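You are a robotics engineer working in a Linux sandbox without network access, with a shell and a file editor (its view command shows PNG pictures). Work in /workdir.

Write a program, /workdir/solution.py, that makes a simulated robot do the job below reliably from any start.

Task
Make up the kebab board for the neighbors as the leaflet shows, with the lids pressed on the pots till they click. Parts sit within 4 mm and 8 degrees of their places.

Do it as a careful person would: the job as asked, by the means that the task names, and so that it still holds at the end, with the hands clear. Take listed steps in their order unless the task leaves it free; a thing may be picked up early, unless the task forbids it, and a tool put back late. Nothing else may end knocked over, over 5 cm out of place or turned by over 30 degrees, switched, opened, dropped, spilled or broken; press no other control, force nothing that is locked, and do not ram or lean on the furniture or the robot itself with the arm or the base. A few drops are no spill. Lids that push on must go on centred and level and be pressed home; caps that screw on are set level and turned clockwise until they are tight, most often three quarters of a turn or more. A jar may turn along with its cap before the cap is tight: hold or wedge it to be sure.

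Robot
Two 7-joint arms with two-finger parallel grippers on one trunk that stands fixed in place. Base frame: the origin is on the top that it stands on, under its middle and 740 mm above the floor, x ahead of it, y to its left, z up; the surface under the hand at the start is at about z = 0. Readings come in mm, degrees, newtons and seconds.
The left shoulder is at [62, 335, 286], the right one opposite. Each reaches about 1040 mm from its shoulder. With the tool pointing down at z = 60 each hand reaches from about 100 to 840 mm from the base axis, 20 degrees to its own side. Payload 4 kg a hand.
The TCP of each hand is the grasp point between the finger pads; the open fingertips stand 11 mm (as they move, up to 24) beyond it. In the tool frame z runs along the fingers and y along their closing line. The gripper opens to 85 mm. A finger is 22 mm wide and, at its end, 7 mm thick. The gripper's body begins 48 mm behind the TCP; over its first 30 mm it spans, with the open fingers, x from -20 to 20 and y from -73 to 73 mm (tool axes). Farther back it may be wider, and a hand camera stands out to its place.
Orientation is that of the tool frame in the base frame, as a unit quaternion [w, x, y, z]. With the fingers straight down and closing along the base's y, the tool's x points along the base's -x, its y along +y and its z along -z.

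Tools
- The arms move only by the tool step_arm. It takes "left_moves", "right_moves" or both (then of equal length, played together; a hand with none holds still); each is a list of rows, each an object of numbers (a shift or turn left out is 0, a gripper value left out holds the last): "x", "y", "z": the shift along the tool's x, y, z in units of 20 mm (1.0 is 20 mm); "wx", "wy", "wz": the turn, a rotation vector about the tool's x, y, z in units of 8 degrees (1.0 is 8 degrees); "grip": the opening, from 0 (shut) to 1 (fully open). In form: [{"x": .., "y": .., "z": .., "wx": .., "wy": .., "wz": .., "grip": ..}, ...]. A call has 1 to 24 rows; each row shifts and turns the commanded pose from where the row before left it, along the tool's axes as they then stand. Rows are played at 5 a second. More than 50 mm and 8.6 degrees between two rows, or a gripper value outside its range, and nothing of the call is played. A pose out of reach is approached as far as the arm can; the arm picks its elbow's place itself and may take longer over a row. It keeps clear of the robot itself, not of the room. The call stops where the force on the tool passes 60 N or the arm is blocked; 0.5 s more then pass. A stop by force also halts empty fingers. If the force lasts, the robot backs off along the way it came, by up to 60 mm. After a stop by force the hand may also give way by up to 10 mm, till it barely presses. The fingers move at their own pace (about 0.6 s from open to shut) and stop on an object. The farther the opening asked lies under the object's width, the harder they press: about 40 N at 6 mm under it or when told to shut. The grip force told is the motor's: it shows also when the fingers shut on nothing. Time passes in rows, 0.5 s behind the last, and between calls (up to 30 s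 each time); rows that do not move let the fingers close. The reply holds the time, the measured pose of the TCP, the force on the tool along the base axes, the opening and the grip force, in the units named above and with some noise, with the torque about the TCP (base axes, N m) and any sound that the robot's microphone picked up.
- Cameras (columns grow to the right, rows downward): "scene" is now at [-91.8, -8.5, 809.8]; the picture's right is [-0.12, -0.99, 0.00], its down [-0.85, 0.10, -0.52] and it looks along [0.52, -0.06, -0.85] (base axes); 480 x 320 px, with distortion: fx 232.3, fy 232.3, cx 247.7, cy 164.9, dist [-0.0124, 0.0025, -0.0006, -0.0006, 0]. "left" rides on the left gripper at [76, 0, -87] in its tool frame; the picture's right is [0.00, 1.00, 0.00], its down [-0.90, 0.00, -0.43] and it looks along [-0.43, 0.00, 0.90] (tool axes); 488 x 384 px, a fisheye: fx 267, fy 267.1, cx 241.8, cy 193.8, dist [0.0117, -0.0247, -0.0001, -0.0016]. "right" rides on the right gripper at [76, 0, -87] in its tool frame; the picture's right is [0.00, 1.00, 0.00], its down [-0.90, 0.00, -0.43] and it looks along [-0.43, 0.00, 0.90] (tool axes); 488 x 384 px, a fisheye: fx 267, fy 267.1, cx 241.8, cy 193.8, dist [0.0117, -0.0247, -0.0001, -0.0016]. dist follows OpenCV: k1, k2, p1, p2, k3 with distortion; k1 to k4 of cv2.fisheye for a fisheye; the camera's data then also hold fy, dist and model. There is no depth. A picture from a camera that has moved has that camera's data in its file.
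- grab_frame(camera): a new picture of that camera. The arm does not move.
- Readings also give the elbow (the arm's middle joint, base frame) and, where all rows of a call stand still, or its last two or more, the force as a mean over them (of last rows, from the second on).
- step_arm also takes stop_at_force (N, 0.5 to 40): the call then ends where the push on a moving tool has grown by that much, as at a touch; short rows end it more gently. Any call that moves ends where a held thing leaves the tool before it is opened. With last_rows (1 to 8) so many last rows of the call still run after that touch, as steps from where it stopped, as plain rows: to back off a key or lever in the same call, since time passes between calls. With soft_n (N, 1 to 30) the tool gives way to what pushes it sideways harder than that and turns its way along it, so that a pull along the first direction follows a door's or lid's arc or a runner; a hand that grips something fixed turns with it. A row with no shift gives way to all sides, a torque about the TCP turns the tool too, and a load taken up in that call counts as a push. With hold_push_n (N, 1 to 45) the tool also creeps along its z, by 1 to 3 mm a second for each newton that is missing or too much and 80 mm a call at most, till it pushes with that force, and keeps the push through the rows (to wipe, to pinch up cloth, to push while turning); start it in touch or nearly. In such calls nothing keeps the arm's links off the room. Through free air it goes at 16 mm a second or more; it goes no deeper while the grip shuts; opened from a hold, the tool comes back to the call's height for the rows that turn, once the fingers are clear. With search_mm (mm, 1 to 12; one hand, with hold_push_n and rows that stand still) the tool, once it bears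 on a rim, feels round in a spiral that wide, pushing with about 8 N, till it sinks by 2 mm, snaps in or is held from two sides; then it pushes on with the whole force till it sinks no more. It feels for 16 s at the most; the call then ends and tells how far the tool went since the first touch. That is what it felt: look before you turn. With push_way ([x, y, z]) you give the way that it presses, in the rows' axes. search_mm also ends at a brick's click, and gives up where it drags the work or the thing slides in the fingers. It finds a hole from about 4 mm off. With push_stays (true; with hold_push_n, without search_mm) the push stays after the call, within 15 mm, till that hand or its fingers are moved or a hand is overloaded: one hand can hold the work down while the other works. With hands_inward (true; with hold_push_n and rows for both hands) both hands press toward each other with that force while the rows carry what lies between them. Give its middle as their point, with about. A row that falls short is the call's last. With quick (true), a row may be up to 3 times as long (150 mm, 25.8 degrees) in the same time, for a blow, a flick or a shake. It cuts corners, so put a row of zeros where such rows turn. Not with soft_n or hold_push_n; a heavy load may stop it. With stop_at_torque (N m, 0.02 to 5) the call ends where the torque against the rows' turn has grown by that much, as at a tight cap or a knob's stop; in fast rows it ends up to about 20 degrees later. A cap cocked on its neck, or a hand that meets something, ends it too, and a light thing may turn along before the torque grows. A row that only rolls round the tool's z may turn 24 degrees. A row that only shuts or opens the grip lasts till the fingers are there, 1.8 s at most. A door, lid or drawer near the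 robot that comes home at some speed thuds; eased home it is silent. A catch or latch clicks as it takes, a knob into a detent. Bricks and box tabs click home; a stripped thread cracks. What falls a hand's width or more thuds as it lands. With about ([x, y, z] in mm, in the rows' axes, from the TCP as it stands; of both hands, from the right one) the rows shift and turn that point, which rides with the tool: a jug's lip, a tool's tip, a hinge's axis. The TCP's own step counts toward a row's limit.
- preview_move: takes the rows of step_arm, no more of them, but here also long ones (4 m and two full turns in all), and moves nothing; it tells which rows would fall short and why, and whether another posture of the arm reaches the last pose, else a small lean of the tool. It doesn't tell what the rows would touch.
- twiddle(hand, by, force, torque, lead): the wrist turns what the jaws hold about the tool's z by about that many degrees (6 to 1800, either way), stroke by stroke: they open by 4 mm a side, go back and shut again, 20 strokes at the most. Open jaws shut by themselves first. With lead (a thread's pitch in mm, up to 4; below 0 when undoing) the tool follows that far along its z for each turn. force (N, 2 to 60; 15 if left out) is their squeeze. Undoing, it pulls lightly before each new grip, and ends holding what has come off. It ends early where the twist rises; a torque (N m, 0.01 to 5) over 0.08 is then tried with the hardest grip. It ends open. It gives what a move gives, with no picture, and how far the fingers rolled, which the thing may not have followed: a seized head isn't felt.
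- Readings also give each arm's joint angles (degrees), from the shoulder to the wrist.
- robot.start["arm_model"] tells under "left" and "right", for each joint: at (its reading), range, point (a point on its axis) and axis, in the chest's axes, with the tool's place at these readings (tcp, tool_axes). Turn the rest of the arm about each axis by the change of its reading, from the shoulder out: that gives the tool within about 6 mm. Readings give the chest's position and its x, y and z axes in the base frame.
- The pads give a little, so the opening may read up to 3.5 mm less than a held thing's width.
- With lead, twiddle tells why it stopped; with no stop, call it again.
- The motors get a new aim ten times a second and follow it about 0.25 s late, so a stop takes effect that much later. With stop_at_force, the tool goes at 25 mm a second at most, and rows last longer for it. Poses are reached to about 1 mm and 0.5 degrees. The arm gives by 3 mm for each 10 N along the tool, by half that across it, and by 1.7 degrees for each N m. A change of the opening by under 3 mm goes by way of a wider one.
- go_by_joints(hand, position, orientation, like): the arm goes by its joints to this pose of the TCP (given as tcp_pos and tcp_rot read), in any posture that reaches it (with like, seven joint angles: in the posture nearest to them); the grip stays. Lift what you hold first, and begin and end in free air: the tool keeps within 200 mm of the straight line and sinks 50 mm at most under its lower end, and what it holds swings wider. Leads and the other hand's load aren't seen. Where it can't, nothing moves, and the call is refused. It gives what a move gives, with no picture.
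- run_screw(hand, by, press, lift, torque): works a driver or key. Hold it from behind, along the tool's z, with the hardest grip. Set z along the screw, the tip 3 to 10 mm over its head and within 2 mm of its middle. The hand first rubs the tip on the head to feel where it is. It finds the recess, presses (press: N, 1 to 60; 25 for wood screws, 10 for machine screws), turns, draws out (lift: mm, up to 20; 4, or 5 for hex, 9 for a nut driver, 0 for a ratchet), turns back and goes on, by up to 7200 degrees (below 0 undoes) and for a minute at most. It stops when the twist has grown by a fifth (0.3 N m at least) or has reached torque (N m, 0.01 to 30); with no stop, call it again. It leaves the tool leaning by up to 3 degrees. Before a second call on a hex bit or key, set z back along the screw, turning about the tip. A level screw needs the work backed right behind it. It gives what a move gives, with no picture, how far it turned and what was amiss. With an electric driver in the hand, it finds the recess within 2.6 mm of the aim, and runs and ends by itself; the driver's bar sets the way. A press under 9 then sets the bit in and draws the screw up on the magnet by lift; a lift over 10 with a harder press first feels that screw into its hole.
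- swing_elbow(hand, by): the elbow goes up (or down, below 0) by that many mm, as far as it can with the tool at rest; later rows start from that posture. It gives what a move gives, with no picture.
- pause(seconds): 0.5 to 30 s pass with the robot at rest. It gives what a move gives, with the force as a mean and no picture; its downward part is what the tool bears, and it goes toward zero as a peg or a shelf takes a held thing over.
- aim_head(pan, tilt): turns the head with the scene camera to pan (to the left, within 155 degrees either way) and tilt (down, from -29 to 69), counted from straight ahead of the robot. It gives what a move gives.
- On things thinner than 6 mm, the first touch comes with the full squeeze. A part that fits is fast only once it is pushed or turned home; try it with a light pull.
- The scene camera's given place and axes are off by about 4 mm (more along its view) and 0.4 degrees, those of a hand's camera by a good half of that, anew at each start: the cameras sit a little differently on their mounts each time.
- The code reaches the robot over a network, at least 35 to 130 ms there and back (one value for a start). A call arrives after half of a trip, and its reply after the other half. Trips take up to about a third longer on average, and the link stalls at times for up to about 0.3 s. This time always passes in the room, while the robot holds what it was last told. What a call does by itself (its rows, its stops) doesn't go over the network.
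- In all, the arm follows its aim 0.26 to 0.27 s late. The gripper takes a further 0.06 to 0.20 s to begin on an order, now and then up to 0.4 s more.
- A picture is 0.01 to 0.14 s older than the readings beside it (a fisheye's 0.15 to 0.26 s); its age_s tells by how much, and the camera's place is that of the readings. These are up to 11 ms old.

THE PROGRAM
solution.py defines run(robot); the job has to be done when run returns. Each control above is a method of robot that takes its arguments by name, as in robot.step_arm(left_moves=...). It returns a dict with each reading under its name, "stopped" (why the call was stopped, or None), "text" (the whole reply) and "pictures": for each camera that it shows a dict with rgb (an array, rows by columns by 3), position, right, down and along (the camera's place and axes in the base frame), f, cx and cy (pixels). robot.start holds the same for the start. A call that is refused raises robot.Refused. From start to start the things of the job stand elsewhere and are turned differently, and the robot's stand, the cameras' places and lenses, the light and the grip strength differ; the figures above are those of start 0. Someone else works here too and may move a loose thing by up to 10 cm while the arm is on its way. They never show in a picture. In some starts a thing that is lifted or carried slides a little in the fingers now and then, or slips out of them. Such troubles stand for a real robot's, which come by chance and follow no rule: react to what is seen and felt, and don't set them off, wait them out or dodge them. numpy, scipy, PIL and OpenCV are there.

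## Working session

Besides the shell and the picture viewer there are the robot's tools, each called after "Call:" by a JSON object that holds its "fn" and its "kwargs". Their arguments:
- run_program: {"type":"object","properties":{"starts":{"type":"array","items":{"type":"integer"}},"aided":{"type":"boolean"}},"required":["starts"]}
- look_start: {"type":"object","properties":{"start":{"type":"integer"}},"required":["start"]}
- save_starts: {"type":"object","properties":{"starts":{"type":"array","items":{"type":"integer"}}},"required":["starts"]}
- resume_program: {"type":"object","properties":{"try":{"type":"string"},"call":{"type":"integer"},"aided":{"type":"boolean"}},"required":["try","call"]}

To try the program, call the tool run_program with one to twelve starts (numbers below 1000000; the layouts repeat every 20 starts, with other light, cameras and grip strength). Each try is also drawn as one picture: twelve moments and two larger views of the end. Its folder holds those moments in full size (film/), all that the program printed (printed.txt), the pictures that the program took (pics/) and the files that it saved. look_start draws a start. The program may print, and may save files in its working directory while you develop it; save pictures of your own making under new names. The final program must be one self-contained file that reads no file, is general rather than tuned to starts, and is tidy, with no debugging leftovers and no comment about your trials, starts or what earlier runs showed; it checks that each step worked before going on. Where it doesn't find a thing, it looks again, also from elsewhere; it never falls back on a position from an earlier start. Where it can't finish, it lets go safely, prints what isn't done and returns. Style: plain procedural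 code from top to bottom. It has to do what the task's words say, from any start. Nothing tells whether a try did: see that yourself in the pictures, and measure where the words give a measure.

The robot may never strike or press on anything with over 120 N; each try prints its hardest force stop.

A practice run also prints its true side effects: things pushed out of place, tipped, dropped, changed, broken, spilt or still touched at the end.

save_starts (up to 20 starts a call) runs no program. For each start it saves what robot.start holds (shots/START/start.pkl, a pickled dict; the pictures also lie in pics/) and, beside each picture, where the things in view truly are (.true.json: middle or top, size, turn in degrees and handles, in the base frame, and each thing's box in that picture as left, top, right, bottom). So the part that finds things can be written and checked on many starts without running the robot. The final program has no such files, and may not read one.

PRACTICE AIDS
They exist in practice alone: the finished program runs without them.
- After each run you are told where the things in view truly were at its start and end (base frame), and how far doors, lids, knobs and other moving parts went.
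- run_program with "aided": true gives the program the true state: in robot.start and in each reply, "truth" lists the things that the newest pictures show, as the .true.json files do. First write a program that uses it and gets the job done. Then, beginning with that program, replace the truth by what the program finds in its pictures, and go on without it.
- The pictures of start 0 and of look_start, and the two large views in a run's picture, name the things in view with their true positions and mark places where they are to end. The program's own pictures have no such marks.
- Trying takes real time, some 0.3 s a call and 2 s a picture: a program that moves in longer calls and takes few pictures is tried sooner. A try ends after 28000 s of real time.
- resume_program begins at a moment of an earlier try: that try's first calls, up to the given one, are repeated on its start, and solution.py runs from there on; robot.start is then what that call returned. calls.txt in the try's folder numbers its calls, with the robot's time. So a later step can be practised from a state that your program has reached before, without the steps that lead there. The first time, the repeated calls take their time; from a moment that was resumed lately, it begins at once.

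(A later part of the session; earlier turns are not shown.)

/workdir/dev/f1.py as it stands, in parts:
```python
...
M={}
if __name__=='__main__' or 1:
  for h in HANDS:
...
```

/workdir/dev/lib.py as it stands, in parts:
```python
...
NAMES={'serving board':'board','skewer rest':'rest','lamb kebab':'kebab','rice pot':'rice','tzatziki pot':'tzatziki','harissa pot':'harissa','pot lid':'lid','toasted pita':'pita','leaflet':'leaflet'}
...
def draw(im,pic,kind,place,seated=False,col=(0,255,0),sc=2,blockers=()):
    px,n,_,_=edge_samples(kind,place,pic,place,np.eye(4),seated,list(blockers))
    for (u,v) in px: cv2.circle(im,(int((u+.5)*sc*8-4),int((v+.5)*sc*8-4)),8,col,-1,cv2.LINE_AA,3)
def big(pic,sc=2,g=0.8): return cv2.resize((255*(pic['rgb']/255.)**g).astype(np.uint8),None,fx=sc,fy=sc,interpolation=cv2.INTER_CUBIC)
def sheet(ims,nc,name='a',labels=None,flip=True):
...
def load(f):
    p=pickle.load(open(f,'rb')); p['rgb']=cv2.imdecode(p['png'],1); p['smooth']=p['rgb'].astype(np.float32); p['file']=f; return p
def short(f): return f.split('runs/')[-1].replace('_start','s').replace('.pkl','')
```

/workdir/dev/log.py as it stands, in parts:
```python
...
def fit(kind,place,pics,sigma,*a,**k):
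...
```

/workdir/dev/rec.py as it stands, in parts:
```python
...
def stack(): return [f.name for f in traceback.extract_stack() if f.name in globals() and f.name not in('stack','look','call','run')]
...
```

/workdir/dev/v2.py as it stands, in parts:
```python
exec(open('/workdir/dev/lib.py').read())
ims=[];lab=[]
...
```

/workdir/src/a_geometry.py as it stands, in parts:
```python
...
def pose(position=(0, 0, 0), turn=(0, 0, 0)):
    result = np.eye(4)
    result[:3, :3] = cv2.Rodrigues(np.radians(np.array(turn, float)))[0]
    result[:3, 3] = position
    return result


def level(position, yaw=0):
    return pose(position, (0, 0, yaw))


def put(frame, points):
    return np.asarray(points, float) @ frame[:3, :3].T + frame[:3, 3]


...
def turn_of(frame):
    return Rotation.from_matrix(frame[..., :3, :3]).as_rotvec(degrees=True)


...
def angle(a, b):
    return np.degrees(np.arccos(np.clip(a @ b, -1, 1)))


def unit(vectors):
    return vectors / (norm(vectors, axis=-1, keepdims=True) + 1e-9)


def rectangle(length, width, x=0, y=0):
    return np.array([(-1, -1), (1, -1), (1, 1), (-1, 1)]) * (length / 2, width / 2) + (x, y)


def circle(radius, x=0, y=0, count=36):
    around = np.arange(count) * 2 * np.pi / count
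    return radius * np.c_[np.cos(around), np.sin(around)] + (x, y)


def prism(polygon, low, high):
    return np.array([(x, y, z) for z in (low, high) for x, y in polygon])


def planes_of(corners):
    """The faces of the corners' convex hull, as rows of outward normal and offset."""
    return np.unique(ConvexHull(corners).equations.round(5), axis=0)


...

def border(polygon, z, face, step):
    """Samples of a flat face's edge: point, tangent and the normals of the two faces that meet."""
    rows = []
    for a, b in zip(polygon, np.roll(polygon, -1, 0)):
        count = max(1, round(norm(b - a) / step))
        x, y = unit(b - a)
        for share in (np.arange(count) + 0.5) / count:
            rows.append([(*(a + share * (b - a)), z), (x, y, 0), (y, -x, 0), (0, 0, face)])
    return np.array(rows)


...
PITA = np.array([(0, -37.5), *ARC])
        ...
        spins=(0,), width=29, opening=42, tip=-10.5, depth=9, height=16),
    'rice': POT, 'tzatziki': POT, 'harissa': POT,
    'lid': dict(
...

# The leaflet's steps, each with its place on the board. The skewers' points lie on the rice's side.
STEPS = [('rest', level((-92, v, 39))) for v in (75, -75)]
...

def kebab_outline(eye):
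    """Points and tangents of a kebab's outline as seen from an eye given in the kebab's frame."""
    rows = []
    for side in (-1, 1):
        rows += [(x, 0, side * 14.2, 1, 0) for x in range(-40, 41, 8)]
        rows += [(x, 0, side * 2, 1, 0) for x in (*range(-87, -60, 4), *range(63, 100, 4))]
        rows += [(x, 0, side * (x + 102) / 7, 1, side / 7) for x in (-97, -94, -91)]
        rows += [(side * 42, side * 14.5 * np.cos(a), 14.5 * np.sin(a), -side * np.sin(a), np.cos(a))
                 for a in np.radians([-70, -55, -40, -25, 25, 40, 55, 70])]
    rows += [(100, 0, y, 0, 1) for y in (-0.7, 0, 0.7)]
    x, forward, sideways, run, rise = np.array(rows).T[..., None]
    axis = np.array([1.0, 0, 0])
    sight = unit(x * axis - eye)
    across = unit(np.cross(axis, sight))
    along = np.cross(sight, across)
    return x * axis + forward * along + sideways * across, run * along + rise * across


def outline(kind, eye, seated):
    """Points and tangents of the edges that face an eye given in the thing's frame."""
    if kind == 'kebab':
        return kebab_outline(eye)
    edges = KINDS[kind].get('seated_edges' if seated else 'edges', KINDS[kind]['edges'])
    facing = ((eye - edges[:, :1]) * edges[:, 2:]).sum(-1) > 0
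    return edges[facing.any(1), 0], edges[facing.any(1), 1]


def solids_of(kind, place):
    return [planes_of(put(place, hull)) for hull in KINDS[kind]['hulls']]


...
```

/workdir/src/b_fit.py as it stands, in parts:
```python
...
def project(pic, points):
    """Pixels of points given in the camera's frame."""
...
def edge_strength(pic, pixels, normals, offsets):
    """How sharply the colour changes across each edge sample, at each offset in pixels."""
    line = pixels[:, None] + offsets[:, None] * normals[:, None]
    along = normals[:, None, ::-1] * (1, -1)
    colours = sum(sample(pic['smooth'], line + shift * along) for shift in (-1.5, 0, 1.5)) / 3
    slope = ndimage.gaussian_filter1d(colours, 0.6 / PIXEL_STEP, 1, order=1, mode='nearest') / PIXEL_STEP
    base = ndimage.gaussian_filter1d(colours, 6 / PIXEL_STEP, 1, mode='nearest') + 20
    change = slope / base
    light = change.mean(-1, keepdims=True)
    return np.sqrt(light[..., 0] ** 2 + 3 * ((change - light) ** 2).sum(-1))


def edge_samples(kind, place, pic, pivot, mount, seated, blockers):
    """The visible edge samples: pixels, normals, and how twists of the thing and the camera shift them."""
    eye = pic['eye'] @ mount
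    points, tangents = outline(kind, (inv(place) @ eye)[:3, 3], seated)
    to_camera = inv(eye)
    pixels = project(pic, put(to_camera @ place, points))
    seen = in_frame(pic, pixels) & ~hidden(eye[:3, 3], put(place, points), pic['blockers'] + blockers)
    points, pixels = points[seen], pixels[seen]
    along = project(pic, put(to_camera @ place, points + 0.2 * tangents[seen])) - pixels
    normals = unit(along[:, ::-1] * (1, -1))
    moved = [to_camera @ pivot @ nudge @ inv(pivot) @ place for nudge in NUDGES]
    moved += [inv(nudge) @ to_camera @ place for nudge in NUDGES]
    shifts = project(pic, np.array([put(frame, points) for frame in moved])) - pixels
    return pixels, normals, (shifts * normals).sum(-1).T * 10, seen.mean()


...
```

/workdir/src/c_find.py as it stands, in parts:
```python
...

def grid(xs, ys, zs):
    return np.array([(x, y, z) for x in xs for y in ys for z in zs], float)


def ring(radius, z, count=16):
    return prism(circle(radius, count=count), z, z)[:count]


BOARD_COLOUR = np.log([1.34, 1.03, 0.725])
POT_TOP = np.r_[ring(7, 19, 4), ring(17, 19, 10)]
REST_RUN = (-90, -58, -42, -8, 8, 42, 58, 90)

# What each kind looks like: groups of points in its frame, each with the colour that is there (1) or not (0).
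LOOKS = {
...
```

View /workdir/out/a.png

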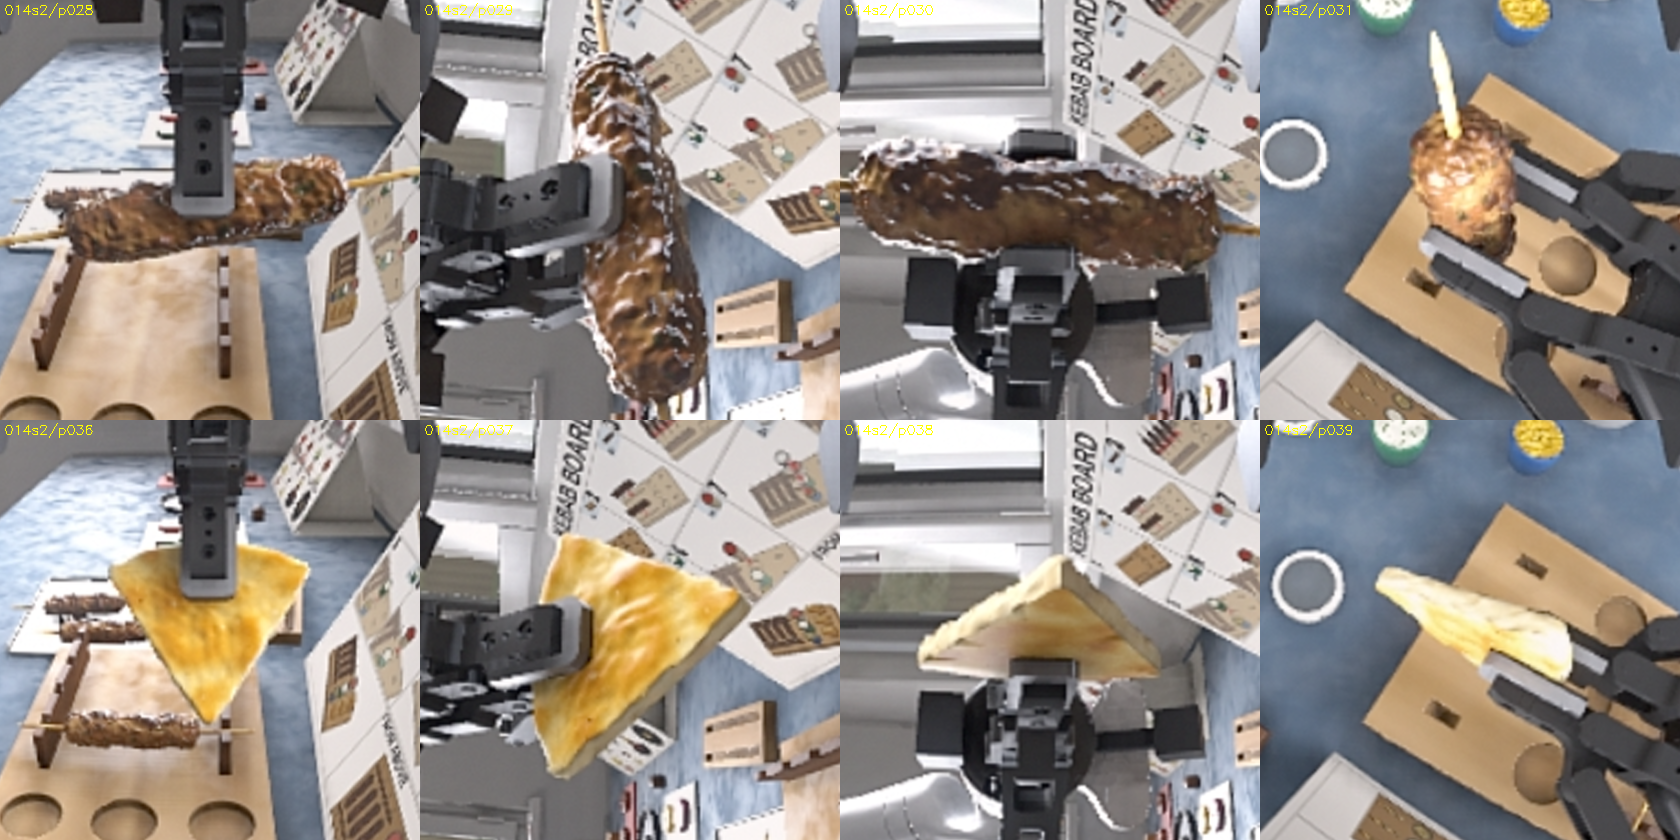

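```bash
cd /workdir && cat > dev/v3.py <<'EOF'
exec(open('/workdir/dev/lib.py').read())
def rect(f,half=50,off=0,sc=4.2,rev=False):
    p=load(f); P=p['held']['place'].copy(); k=p['held']['kind']
    t=min([t for t in p['truth'] if NAMES.get(t['name'])==k],key=lambda t:norm(t['centre']-P[:3,3])); print(short(f),t['size'],inv(P)[:3,:3]@(t['centre']-P[:3,3]))
    e=put(inv(P),p['eye'][:3,3])
    if rev: P=P@level((0,0,0),np.degrees(np.arctan2(e[1],e[0]))+90); e=put(inv(P),p['eye'][:3,3])
    print('  eye',e)
    g=np.arange(-half,half,1/sc); X,Z=np.meshgrid(g,-g)
    pts=np.stack([X,0*X+off*np.sign(e[1]),Z],-1)
    im=cv2.remap(p['rgb'],project(p,put(inv(p['eye'])@P,pts)).astype(np.float32),None,cv2.INTER_CUBIC)
    for a in range(-half,half,10):
        for b in range(-half,half,10): cv2.circle(im,(int((a+half)*sc),int((b+half)*sc)),2 if a*b else 3,(255,0,255),-1)
    if k=='pita': cv2.polylines(im,[((PITA*(1,-1)+half)*sc).astype(np.int32)],True,(0,255,0),1)
    return im
R='runs/014_start'
sheet([rect(R+'2/p036.pkl',off=3.5),rect(R+'2/p037.pkl',off=3.5),rect(R+'3/p012.pkl',rev=True),rect(R+'3/p020.pkl',rev=True),rect(R+'3/p023.pkl',rev=True),rect(R+'3/p040.pkl',rev=True),rect(R+'3/p029.pkl',rev=True),rect(R+'2/p028.pkl',110,0,1.9)],4,flip=False)
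EOF
python3 dev/v3.py
```

```text
014s2/p036 [76.0, 9.0, 75.0] [ 0.28 -0.69  0.12]
  eye [   0.71 -218.26  -68.27]
014s2/p037 [76.0, 9.0, 75.0] [ 0.28 -0.69  0.12]
  eye [ -66.71 -131.03  -89.7 ]
014s3/p012 [53.0, 53.0, 42.0] [0.03 0.55 0.71]
  eye [   0.   -223.09   -8.24]
014s3/p020 [53.0, 53.0, 42.0] [-0.05 -0.59 -0.29]
  eye [  -0.   -233.45   -2.35]
014s3/p023 [53.0, 53.0, 42.0] [-0.18 -0.13 -0.37]
  eye [   0.   -213.44    9.53]
014s3/p040 [59.0, 58.0, 10.0] [ 0.38  0.11 -0.13]
  eye [   0.   -203.49    6.97]
014s3/p029 [53.0, 53.0, 42.0] [ 0.35 -0.03  0.28]
  eye [  -0.   -159.52  -46.43]
014s2/p028 [200.0, 30.0, 27.0] [0.17 0.61 0.5 ]
  eye [ -10.93 -218.32  -66.32]
```

View /workdir/out/a.png

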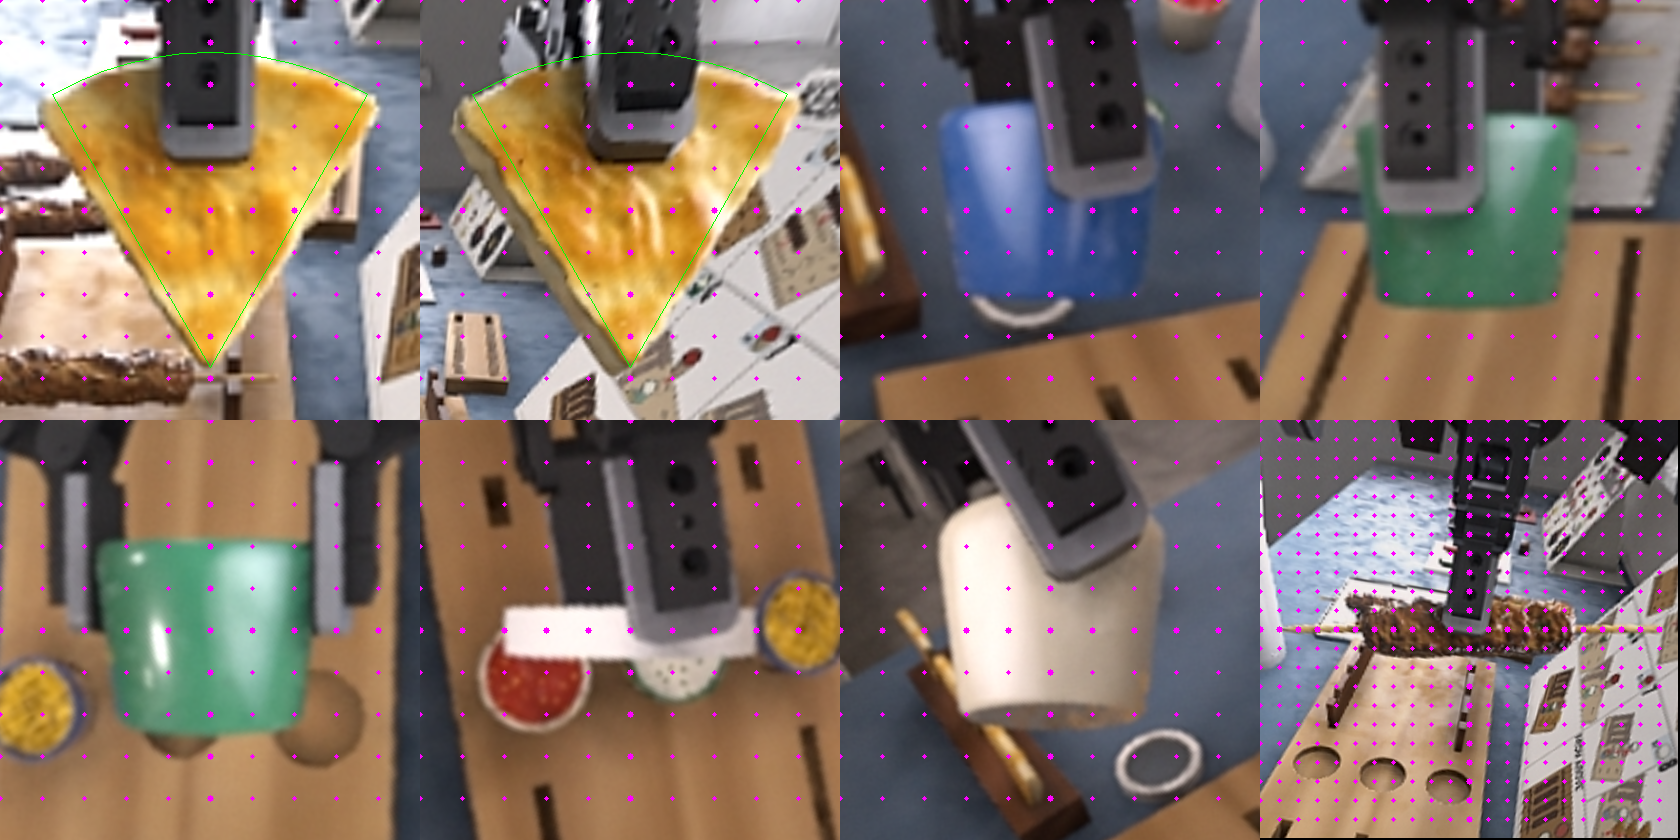

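```bash
cd /workdir && cp -r src /tmp/src_v1 && python3 - <<'EOF'
s=open('src/a_geometry.py').read()
a=s.index('def border(polygon'); b=s.index("# The leaflet's steps")
new='''# ---------------------------------------------------------------- edges

# An edge sample is a point, a tangent and two normals. It shows to an eye that both normals face.

def along(polyline, step):
    """Evenly spread points of a plane polyline, each with its tangent and its normal to the right."""
    for a, b in zip(polyline, polyline[1:]):
        count, (x, y) = max(1, round(norm(b - a) / step)), unit(b - a)
        for share in (np.arange(count) + 0.5) / count:
            yield a + share * (b - a), (x, y), (y, -x)


def border(polygon, z, face, step):
    """Samples of a flat face's edge, with the normals of the side and of the face."""
    return np.array([[(*point, z), (*tangent, 0), (*side, 0), (0, 0, face)]
                     for point, tangent, side in along([*polygon, polygon[0]], step)])


def contour(samples):
    """The samples of an edge between two faces, shown where only one of the faces is seen."""
    return np.concatenate([samples * np.array(signs)[:, None] for signs in ((1, 1, 1, -1), (1, 1, -1, 1))])


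def crease(samples):
    """The samples of an edge between two faces, shown where either face is seen."""
    return np.r_[contour(samples), samples]


def lathe(profile, step):
    """The contour of a round surface whose radius and height follow the profile."""
    turns = [level((0, 0, 0), yaw)[:3, :3] for yaw in range(0, 360, 10)]
    return contour(np.array([[turn @ (r, 0, z), turn @ (dr, 0, dz), turn @ (out, -0.0875 * out, up), turn @ (out, 0.0875 * out, up)]
                             for (r, z), (dr, dz), (out, up) in along(np.array(profile, float), step) for turn in turns]))


def slab_edges(polygon, thickness, step):
    """The edges of a slab that stands in the x-z plane."""
    rows = [*border(polygon, thickness / 2, 1, step), *border(polygon, -thickness / 2, -1, step)]
    sides = unit(np.roll(polygon, -1, 0) - polygon) @ [(0, -1), (1, 0)]
    for corner, before, after in zip(polygon, np.roll(sides, 1, 0), sides):
        if angle(before, after) > 25:
            for z in np.linspace(-0.3, 0.3, 4) * thickness:
                rows.append([(*corner, z), (0, 0, 1), (*before, 0), (*after, 0)])
    return put(ON_EDGE, crease(np.array(rows)))


# ---------------------------------------------------------------- the kit

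ON_EDGE = pose(turn=(90, 0, 0))
LYING = pose(turn=(0, 90, 0))
NOTCHES = [(x + side * 8.7, 23 if side else 14) for x in (75, 25, -25, -75) for side in (1, 0, -1)]
REST = np.array([(-96, -23), (96, -23), (96, 23), *NOTCHES, (-96, 23)], float)
ARC = np.array([(x, 36.8 - x * x / 150) for x in np.linspace(39.3, -39.3, 13)])
PITA = np.array([(0, -39), *ARC])
KEBAB = [(0.3, -100), (2, -88), (2, -57), (9, -55.5), (13, -51), (14, -42), (14, 42), (13, 51), (9, 55.5), (2, 57), (2, 100), (0, 100.2)]
BOARD_HOLES = [rectangle(194.3, 9.6, -92, v) for v in (-75, 75)]
BOARD_HOLES += [circle(24.7, 60, v, 24) for v in (-72, 0, 72)]
BOARD_HOLES += [rectangle(26.7, 11.9, 152.2, v) for v in (-72, 0, 72)]
LEAFLET_SLOPE = pose(turn=(0, -60, 0))

POT = dict(
    hulls=[np.r_[ring(26.5, 21, 12), ring(22, -21, 12)]],
    edges=np.r_[contour(border(circle(26.4), 21, 1, 5)), crease(border(circle(21.7), -21, -1, 5)), lathe([(21.9, -19), (26.3, 19)], 4),
                border(circle(23.8), 21, 1, 5), border(circle(23.6)[::-1], 18, 1, 5)],
    spins=range(0, 360, 15), width=52.2, opening=70, tip=0.5, depth=9, height=21)
KINDS = {
    'rest': dict(
        hulls=[prism(rectangle(192, 8), -23, 23)], edges=slab_edges(REST, 8, 7),
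        seated_edges=slab_edges(np.maximum(REST, (-96, -11)), 8, 7),
        spins=(0, 180), width=8, opening=28, tip=-1, depth=12, height=31),
    'kebab': dict(
        hulls=[put(LYING, prism(circle(14.5, count=8), -56, 56)), prism(rectangle(200, 4), -2, 2)],
        edges=put(LYING, lathe(KEBAB, 5)),
        spins=(0,), width=29, opening=42, tip=-10.5, depth=9, height=16),
    'rice': POT, 'tzatziki': POT, 'harissa': POT,
    'lid': dict(
        hulls=[prism(circle(29.4, count=12), -5, 5)],
        edges=np.r_[contour(border(circle(29.5), 5, 1, 5)), contour(border(circle(29.5), -5, -1, 5)),
                    crease(border(circle(23.9)[::-1], 5, 1, 5)), lathe([(29.5, -5), (29.5, 5)], 4)],
        spins=range(0, 360, 15), width=58.7, opening=75, tip=-2.2, depth=7, height=5),
    'pita': dict(
        hulls=[put(ON_EDGE, prism([PITA[0], *ARC[::3]], -4.5, 4.5))], edges=slab_edges(PITA, 7, 5),
        seated_edges=slab_edges(np.array([(-12, -19), (12, -19), *ARC]), 7, 5),
        spins=(0, 180), width=9, opening=30, tip=9, depth=18, height=47),
    'board': dict(
        hulls=[prism(rectangle(400, 220), 0, 28)],
        edges=crease(np.concatenate([border(rectangle(400, 220), 28, 1, 12), border(rectangle(400, 220), 0, -1, 12)]
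                                    + [border(hole[::-1], 28, 1, 9) for hole in BOARD_HOLES]))),
    'leaflet': dict(
        hulls=[np.array([(x, y, z) for y in (-210, 210) for x, z in ((0, 0), (153, 265), (240, 0))])],
        edges=put(LEAFLET_SLOPE, crease(border(rectangle(306, 420, 153), 0, 1, 12)))),
}

'''
s=s[:a]+new+s[b:]
a=s.index('def kebab_outline'); b=s.index('def solids_of')
s=s[:a]+'''def outline(kind, eye, seated):
    """Points and tangents of the edges that show to an eye given in the thing's frame."""
    edges = KINDS[kind].get('seated_edges' if seated else 'edges', KINDS[kind]['edges'])
    shown = (((eye - edges[:, :1]) * edges[:, 2:]).sum(-1) > 0).all(1)
    return edges[shown, 0], edges[shown, 1]


'''+s[b:]
s=s.replace('''def planes_of(corners)''','''def ring(radius, z, count=16):
    return prism(circle(radius, count=count), z, z)[:count]


def grid(xs, ys, zs):
    return np.array([(x, y, z) for x in xs for y in ys for z in zs], float)


def planes_of(corners)''')
open('src/a_geometry.py','w').write(s)
s=open('src/c_find.py').read()
a=s.index('def grid('); b=s.index('BOARD_COLOUR =')
open('src/c_find.py','w').write(s[:a]+s[b:])
EOF
sed -i 's/^    along = normals\[:, None, ::-1\] \* (1, -1)/    tangents = normals[:, None, ::-1] * (1, -1)/; s/line + shift \* along/line + shift * tangents/; s/^    along = project(pic, put(to_camera @ place, points + 0.2/    ahead = project(pic, put(to_camera @ place, points + 0.2/; s/normals = unit(along\[:, ::-1\]/normals = unit(ahead[:, ::-1]/' src/b_fit.py
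sed -i 's/^def along(polyline/def stations(polyline/; s/in along(\[\*polygon/in stations([*polygon/; s/in along(np.array(profile/in stations(np.array(profile/' src/a_geometry.py
cat > dev/h1.py <<'EOF'
exec(open('/workdir/dev/lib.py').read())
# in-hand dataset: first 'measure' picture(s) of each step with true in-hand pose where no slide happened
def held_set():
    out=[]
    for d in sorted(glob.glob('runs/013_*'))+['runs/012_start0','runs/014_start2','runs/014_start3']:
        last=None
        for f in sorted(glob.glob(d+'/p*.pkl')):
            p=pickle.load(open(f,'rb'))
            if 'measure' not in p['stack'] or not p['held']: continue
            h=p['held']; k=h['kind']
            if last!=p['step']: ih=h['in_hand'].copy(); n=0
            last=p['step']; n+=1
            if n>2: continue
            P=p['tool']@ih; t=min([t for t in p['truth'] if NAMES.get(t['name'])==k],key=lambda t:norm(np.array(t['centre'])-P[:3,3]))
            e=np.array(t['centre'])-P[:3,3]; slid=norm(e)>1.8 or abs(t['tilt']-angle(P[:3,2],np.array([0,0,1.])))>2
            out.append(dict(f=f,kind=k,P=P,t=t,slid=slid,n=n))
    return out
if __name__=='__main__':
    S=held_set(); pickle.dump(S,open('out/held.pkl','wb')); print(len(S))
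    ims=[];lab=[]
    for k in ('tzatziki','rice','harissa','lid','kebab','pita'):
        s=[s for s in S if s['kind']==k and not s['slid']][2]; p=load(s['f']); sc=2.6 if k!='kebab' else 1.35; im=big(p,sc)
        draw(im,p,k,s['P'],sc=sc); u,v=(project(p,put(inv(p['eye']),s['P'][:3,3]))+.5)*sc
        ims.append(cv2.getRectSubPix(im,(480,480),(u,v))[::-1,::-1].copy()); lab.append(short(s['f']))
    sheet(ims,3,labels=lab)
EOF
python3 dev/h1.py
```

```text
330
```

View /workdir/out/a.png

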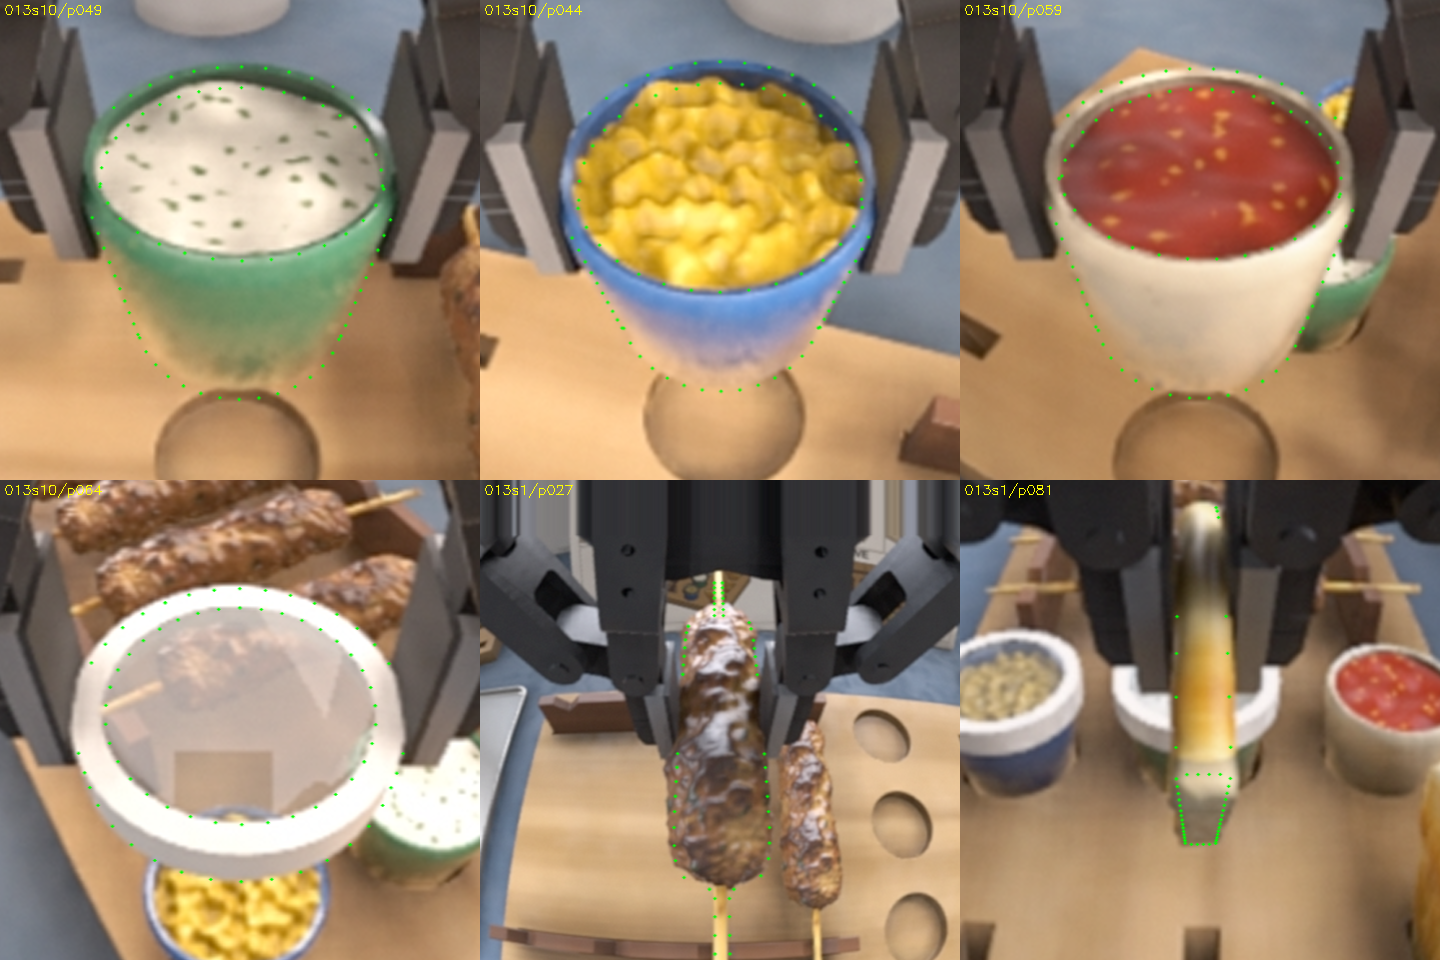

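```bash
cd /workdir && python3 - <<'EOF'
s=open('src/a_geometry.py').read()
a=s.index('def lathe('); b=s.index('def slab_edges')
s=s[:a]+'''def lathe(profile, step):
    """The contour of a round thing whose radius and height follow the profile."""
    profile, rows = np.array(profile, float), []
    for (r, z), (dr, dz), (out, up) in stations(profile, step):
        rows += [put(level((0, 0, 0), yaw), [(r, 0, z), (dr, 0, dz), (out, -out / 11.4, up), (out, out / 11.4, up)])
                 for yaw in range(0, 360, 10) if out]
    sides = unit(np.diff(profile, axis=0)) @ [(0, -1), (1, 0)]
    for (r, z), (out_a, up_a), (out_b, up_b) in zip(profile[1:], sides, sides[1:]):
        rows += [put(level((0, 0, 0), yaw), [(r, 0, z), (0, 1, 0), (out_a, 0, up_a), (out_b, 0, up_b)])
                 for yaw in np.arange(0, 360, 360 / np.ceil(2 * np.pi * r / step))]
    return contour(np.array(rows))


'''+s[b:]
s=s.replace('''edges=np.r_[contour(border(circle(26.4), 21, 1, 5)), crease(border(circle(21.7), -21, -1, 5)), lathe([(21.9, -19), (26.3, 19)], 4),
                border(circle(23.8), 21, 1, 5), border(circle(23.6)[::-1], 18, 1, 5)],''','''edges=np.r_[lathe([(0, -21), (21.2, -21), (26.5, 20.8), (0, 20.8)], 4.5), border(circle(21.2), -21, -1, 5),
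                border(circle(23.8), 21, 1, 5), border(circle(23.3)[::-1], 19, 1, 5)],''')
s=s.replace('''edges=np.r_[contour(border(circle(29.5), 5, 1, 5)), contour(border(circle(29.5), -5, -1, 5)),
                    crease(border(circle(23.9)[::-1], 5, 1, 5)), lathe([(29.5, -5), (29.5, 5)], 4)],''','''edges=np.r_[lathe([(0, -5), (29.5, -5), (29.5, 5), (0, 5)], 5), crease(border(circle(23.9)[::-1], 5, 1, 5))],''')
s=s.replace("(2, 100), (0, 100.2)]","(2, 100), (0, 100)]")
open('src/a_geometry.py','w').write(s)
EOF
cat > dev/h2.py <<'EOF'
exec(open('/workdir/dev/lib.py').read())
S=pickle.load(open('out/held.pkl','rb'))
def upright(tool):
    y=tool[:3,1]; return level(tool[:3,3],np.degrees(np.arctan2(y[1],y[0]))-90)
kinds=sys.argv[1].split(','); sig=eval(sys.argv[2]) if len(sys.argv)>2 else (1.5,0.3,5,0.3,3,0.3)
for k in kinds:
    R={}
    for s in S:
        if s['kind']!=k or s['slid']: continue
        p=load(s['f']); pv=upright(p['tool']); P=s['P']
        for dz,dp in ((0,0),(6,4),(15,0)):
            P0=pv@pose((0,0,dz),(0,dp,0))@inv(pv)@P
            F,q,v,_=fit(k,P0,[p],sig,pivot=pv)
            e=inv(pv)@F@inv(P)@pv; c=put(inv(pv),F[:3,3])-put(inv(pv),P[:3,3])
            R.setdefault((dz,dp),[]).append([*c,turn_of(e)[1],q])
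    for key,r in R.items():
        r=np.array(r); print(k,key,len(r),'mean',r.mean(0),'sd',r.std(0),'max',np.abs(r[:,:4]).max(0))
EOF
python3 dev/h2.py rest,kebab,rice,tzatziki,harissa,lid,pita
```

```text
rest (0, 0) 38 mean [-0.    0.25  0.16 -0.06  0.7 ] sd [0.42 0.25 0.24 0.29 0.02] max [1.08 0.62 0.8  0.93]
rest (6, 4) 38 mean [-0.05  0.25  0.2   0.17  0.69] sd [0.68 0.25 0.32 0.55 0.05] max [2.27 0.62 0.85 3.1 ]
rest (15, 0) 38 mean [-0.04  0.25  0.32  0.05  0.69] sd [0.56 0.24 0.3  0.39 0.05] max [2.31 0.61 1.02 1.01]
kebab (0, 0) 84 mean [0.99 0.17 1.19 0.49 0.58] sd [0.61 0.18 2.3  1.2  0.03] max [2.08 0.52 7.68 4.38]
kebab (6, 4) 84 mean [0.64 0.17 1.92 1.79 0.57] sd [0.68 0.16 1.85 1.32 0.03] max [1.92 0.53 7.87 5.6 ]
kebab (15, 0) 84 mean [ 0.77  0.2   5.13 -1.53  0.53] sd [0.62 0.16 2.49 1.81 0.04] max [ 1.89  0.54 12.3   5.17]
rice (0, 0) 23 mean [ 0.49  0.17 -0.1  -0.43  0.66] sd [0.76 0.18 0.84 1.33 0.04] max [2.93 0.54 2.95 6.21]
rice (6, 4) 23 mean [0.13 0.17 0.21 0.05 0.66] sd [0.55 0.17 0.56 0.55 0.04] max [1.56 0.54 1.81 0.86]
rice (15, 0) 23 mean [-0.08  0.13  1.26  0.68  0.59] sd [0.84 0.16 1.49 1.51 0.07] max [1.76 0.52 3.68 4.09]
tzatziki (0, 0) 21 mean [ 0.68  0.16 -0.31  0.14  0.7 ] sd [0.39 0.13 0.47 0.43 0.04] max [1.67 0.38 1.27 1.32]
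tzatziki (6, 4) 21 mean [ 0.41  0.18 -0.1   0.32  0.69] sd [0.35 0.14 0.43 0.5  0.04] max [1.29 0.42 0.81 1.5 ]
tzatziki (15, 0) 21 mean [ 0.11  0.16  0.53 -0.17  0.68] sd [1.02 0.13 1.78 0.94 0.05] max [2.88 0.36 5.93 2.52]
harissa (0, 0) 22 mean [-0.34  0.12  0.37  0.27  0.69] sd [0.44 0.09 0.54 0.9  0.04] max [1.38 0.26 1.87 1.96]
harissa (6, 4) 22 mean [-0.73  0.13  0.64  0.82  0.69] sd [0.5  0.11 0.74 1.28 0.05] max [2.15 0.28 2.95 5.04]
harissa (15, 0) 22 mean [-0.78  0.08  1.22  0.86  0.65] sd [0.57 0.14 1.11 1.09 0.07] max [2.01 0.32 3.85 2.49]
lid (0, 0) 54 mean [-0.05  0.24  0.55 -0.1   0.8 ] sd [0.24 0.18 0.52 0.21 0.04] max [0.6  0.59 2.95 0.61]
lid (6, 4) 54 mean [-0.18  0.24  0.74  0.17  0.8 ] sd [0.24 0.18 0.53 0.2  0.04] max [0.69 0.59 3.2  0.54]
lid (15, 0) 54 mean [-0.27  0.23  1.07 -0.27  0.78] sd [0.51 0.18 1.65 1.06 0.07] max [2.17 0.58 8.98 4.49]
pita (0, 0) 58 mean [-0.33  0.01 -0.09 -1.56  0.65] sd [1.32 0.23 1.83 2.27 0.08] max [4.32 0.62 5.66 5.23]
pita (6, 4) 58 mean [-3.09  0.11  3.09  1.83  0.65] sd [1.27 0.24 2.52 2.98 0.09] max [ 8.65  0.81  7.82 12.23]
pita (15, 0) 58 mean [-1.65  0.1   7.75  0.95  0.61] sd [1.48 0.21 6.04 3.42 0.1 ] max [ 5.06  0.51 26.98  8.54]
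```

```bash
cd /workdir && cat dev/e2.py dev/e3.py; ls runs/008_start2 | head -30; python3 - <<'EOF'
import pickle
p=pickle.load(open('/workdir/runs/008_start2/p005.pkl','rb')); print(p.keys(), p['stack'], len(p['blockers']))
for t in p['truth']: print(t)
p=pickle.load(open('/workdir/runs/013_start2/p009.pkl','rb')); print(p.keys(), p['stack'],p['white'])
print(set(t['name'] for t in p['truth']))
EOF
```

```text
exec(open('/workdir/dev/lib.py').read())
from multiprocessing import Pool
cv2.setNumThreads(1)
CNT=dict(rest=2,kebab=4,rice=1,tzatziki=1,harissa=1,lid=3,pita=3)
kinds=sys.argv[1:] or list(CNT)
def one(d):
    ps=[load(f) for f in sorted(glob.glob(d+'/p*.pkl'))]; STATE.clear(); STATE.update(balance={},wall=800); out=[]
    TT={(t['name'],tuple(t['centre'])):t for p in ps for t in p['truth'] if t['name'] in NAMES}.values()
    B=STATE['board']=tpose([t for t in TT if 'board' in t['name']][0])
    for i in (0,1,8): balance_colours(ps[i])
    m=fit('board',B,[ps[0]],(0,)*6,mount_sigma=(4,4,6,.5,.5,.4))[3]; ps[0]['eye']=ps[0]['eye']@m; STATE['wall']=find_wall(ps[0])
    leaves=[s for L,a,b in find_leaflets(ps[0]) if a>.65 and b>.4 for s in solids_of('leaflet',L)]
    for i in (0,5,6,7,12,13,14,15):
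        p=ps[i]; p['blockers']=p['blockers']+leaves
        for k in kinds:
            t0=time.time(); F=detect(p,k,CNT[k]); dt=time.time()-t0
            tr=[tpose(t) for t in TT if NAMES[t['name']]==k]; used=set()
            for c,e,v,P in F:
                j=int(np.argmin([apart(P,T) for T in tr])); ok=apart(P,tr[j])<(15 if i else 25) and j not in used
                if ok: used.add(j)
                out.append(dict(f=p['file'],kind=k,ok=ok,c=c,e=e,v=v,P=P,err=tw(inv(tr[j])@P),d=apart(P,tr[j]),scene=i==0,rng=apart(P,p['eye']),dt=dt,eye=p['eye']))
            for j,T in enumerate(tr):
                V=np.concatenate([put(T,h) for h in KINDS[k]['hulls']])
                if j not in used and in_frame(p,project(p,put(inv(p['eye']),V))).all() and not hidden(p['eye'][:3,3],V,p['blockers']).any() and (i==0 or norm((T-p['eye'])[:2,3])<p['eye'][2,3]):
                    out.append(dict(f=p['file'],kind=k,ok=None,P=T,scene=i==0,c=likeness(p,k,T[None],True)[0],eye=p['eye']))
    return out
with Pool(2) as P: R=sum(P.map(one,sorted(glob.glob('runs/00[789]*'))),[])
pickle.dump(R,open('out/e2.pkl','wb'))
for k in kinds:
  for sc in (True,False):
    r=[x for x in R if x['kind']==k and x['scene']==sc]; tp=[x for x in r if x['ok']]; fp=[x for x in r if x['ok'] is not None and not x['ok']]
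    pc=lambda a,q:np.percentile(a,q) if len(a) else ''
    print(k,'scene' if sc else 'hand','TP',len(tp),'c',pc([x['c'] for x in tp],[2,10,50]),'e',pc([x['e'] for x in tp],[2,10,50]),'d',pc([x['d'] for x in tp],[50,95]),'| FP',len(fp),'c',pc([x['c'] for x in fp],[50,90,100]),'e',pc([x['e'] for x in fp],[50,90,100]),'miss',sum(x['ok'] is None for x in r),'dt %.2f'%np.mean([x['dt'] for x in tp]), 'flips %d'%sum(abs(x['err'][5])>90 for x in tp) if k=='kebab' else '')
exec(open('/workdir/dev/lib.py').read())
R=pickle.load(open('out/e2.pkl','rb')); by={}
for x in R: by.setdefault(x['f'],[]).append(x)
bad=[];n=0
for f,xs in by.items():
    cs=[x for x in xs if x['ok'] is not None]
    for x in cs: x['s']=x['c']*ramp(x['e'],.4,.75)*ramp(x['v'],.3,.7)
    acc=[]
    for x in sorted(cs,key=lambda x:-x['s']):
        eye=x['eye'][:3,3]; pts=put(x['P'],LOOKS[x['kind']][0][2])
        x['acc']=x['s']>.3 and hidden(eye,eye+(pts-eye)*1.5,acc).mean()<.4
        if x['acc']: acc+=solids_of(x['kind'],x['P'])+stand_of(dict(kind=x['kind'],pose=x['P'],step=None))
        n+=x['acc'] and x['ok']
        if x['acc'] and not x['ok']: bad.append(('FP',x))
        elif x['ok'] and not x['acc'] and x['v']>.9: bad.append(('LOW',x))
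        elif x['ok'] and x['acc'] and not x['scene'] and (x['d']>6): bad.append(('OFF',x))
    bad+=[('MISS',x) for x in xs if x['ok'] is None]
from collections import Counter
print(n,sorted(Counter((x['kind'],x['scene'],t) for t,x in bad).items()))
sel=[(t,x) for t,x in bad if x['scene']==(sys.argv[1]=='s') and (len(sys.argv)<3 or x['kind'] in sys.argv[2:])]
rng=np.random.default_rng(0); sel=[sel[i] for i in sorted(rng.permutation(len(sel))[:40])]
ims=[];lab=[]
for t,x in sel:
    p=load(x['f']); p['eye']=x['eye']; sc=3 if x['scene'] else 1.2; im=big(p,sc); 
    px=edge_samples(x['kind'],x['P'],p,x['P'],np.eye(4),True,[])[0]
    for u,v in px[::2]: im[int((v+.5)*sc),int((u+.5)*sc)]=(0,255,0)
    u,v=project(p,put(inv(p['eye']),x['P'][:3,3]))*sc
    ims.append(cv2.getRectSubPix(im,(230,190),(u,v))); lab.append(f"{t} {x['kind'][:4]} {short(x['f'])[3:]} c{x['c']:.2f} e{x.get('e',0):.2f}".replace('0.','.').replace('/p0','/'))
sheet(ims,8,labels=lab)
calls.pkl
calls.txt
film
film.png
log.txt
p000.pkl
p001.pkl
p002.pkl
p003.pkl
p004.pkl
p005.pkl
p006.pkl
p007.pkl
p008.pkl
p009.pkl
p010.pkl
p011.pkl
p012.pkl
p013.pkl
p014.pkl
p015.pkl
p016.pkl
pics
printed.txt
solution.py
dict_keys(['position', 'right', 'down', 'along', 'f', 'cx', 'cy', 'fy', 'dist', 'model', 'age_s', 'camera', 'blockers', 'eye', 'png', 'truth', 'stack', 'call', 't', 'things', 'board', 'step', 'held', 'room', 'white', 'tool', 'gap']) ['harness', 'job', 'view'] 5
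{'name': 'serving board', 'centre': [307.0, 180.0, 14.0], 'size': [400.0, 220.0, 28.0], 'yaw': -90.0, 'tilt': 0, 'foot_top_z': [0.0, 28.0]}
{'name': 'skewer rest', 'centre': [441.0, 550.0, 31.0], 'size': [192.0, 8.0, 46.0], 'yaw': -98.0, 'tilt': 0, 'foot_top_z': [8.0, 54.0]}
{'name': 'skewer rest', 'centre': [480.0, 544.0, 31.0], 'size': [192.0, 8.0, 46.0], 'yaw': -98.0, 'tilt': 0, 'foot_top_z': [8.0, 54.0]}
{'name': 'lamb kebab', 'centre': [235.0, 599.0, 17.0], 'size': [200.0, 30.0, 27.0], 'yaw': 0.0, 'tilt': 0, 'foot_top_z': [4.0, 31.0]}
{'name': 'lamb kebab', 'centre': [621.0, 511.0, 13.0], 'size': [200.0, 30.0, 27.0], 'yaw': -88.0, 'tilt': 0, 'foot_top_z': [0.0, 27.0]}
{'name': 'lamb kebab', 'centre': [199.0, 519.0, 17.0], 'size': [200.0, 30.0, 27.0], 'yaw': -172.0, 'tilt': 0, 'foot_top_z': [4.0, 31.0]}
{'name': 'lamb kebab', 'centre': [240.0, 440.0, 17.0], 'size': [200.0, 30.0, 27.0], 'yaw': 4.0, 'tilt': 0, 'foot_top_z': [4.0, 31.0]}
{'name': 'rice pot', 'centre': [124.0, -25.0, 21.0], 'size': [53.0, 53.0, 42.0], 'yaw': 43.0, 'tilt': 0, 'foot_top_z': [0.0, 42.0]}
{'name': 'toasted pita', 'centre': [486.0, -109.0, 47.0], 'size': [76.0, 9.0, 75.0], 'yaw': -92.0, 'tilt': 0, 'foot_top_z': [10.0, 85.0]}
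{'name': 'tzatziki pot', 'centre': [189.0, -132.0, 21.0], 'size': [53.0, 53.0, 42.0], 'yaw': -98.0, 'tilt': 0, 'foot_top_z': [0.0, 42.0]}
{'name': 'toasted pita', 'centre': [482.0, -209.0, 47.0], 'size': [76.0, 9.0, 75.0], 'yaw': -92.0, 'tilt': 0, 'foot_top_z': [10.0, 85.0]}
{'name': 'harissa pot', 'centre': [366.0, -262.0, 21.0], 'size': [53.0, 53.0, 42.0], 'yaw': 133.0, 'tilt': 0, 'foot_top_z': [0.0, 42.0]}
{'name': 'toasted pita', 'centre': [479.0, -309.0, 47.0], 'size': [76.0, 9.0, 75.0], 'yaw': -92.0, 'tilt': 0, 'foot_top_z': [10.0, 85.0]}
{'name': 'pot lid', 'centre': [650.0, -107.0, 5.0], 'size': [59.0, 58.0, 10.0], 'yaw': -6.0, 'tilt': 0, 'foot_top_z': [0.0, 10.0]}
{'name': 'pot lid', 'centre': [207.0, -237.0, 5.0], 'size': [59.0, 58.0, 10.0], 'yaw': 143.0, 'tilt': 0, 'foot_top_z': [0.0, 10.0]}
{'name': 'pot lid', 'centre': [345.0, -121.0, 5.0], 'size': [59.0, 58.0, 10.0], 'yaw': -75.0, 'tilt': 0, 'foot_top_z': [0.0, 10.0]}
dict_keys(['position', 'right', 'down', 'along', 'f', 'cx', 'cy', 'fy', 'dist', 'model', 'age_s', 'camera', 'blockers', 'eye', 'png', 'truth', 'stack', 'call', 't', 'things', 'board', 'step', 'held', 'room', 'white', 'tool', 'gap']) ['harness', 'job', 'survey', 'overview'] {'scene': array([4.8976361 , 4.98922334, 5.07024943]), 'left': array([4.98813216, 5.0641912 , 5.12509238]), 'right': array([4.93619601, 4.96634612, 4.9633044 ])}
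{'serving board', 'pot lid', 'lamb kebab', 'skewer rest', 'tzatziki pot', 'rice pot', 'toasted pita', 'harissa pot'}
```

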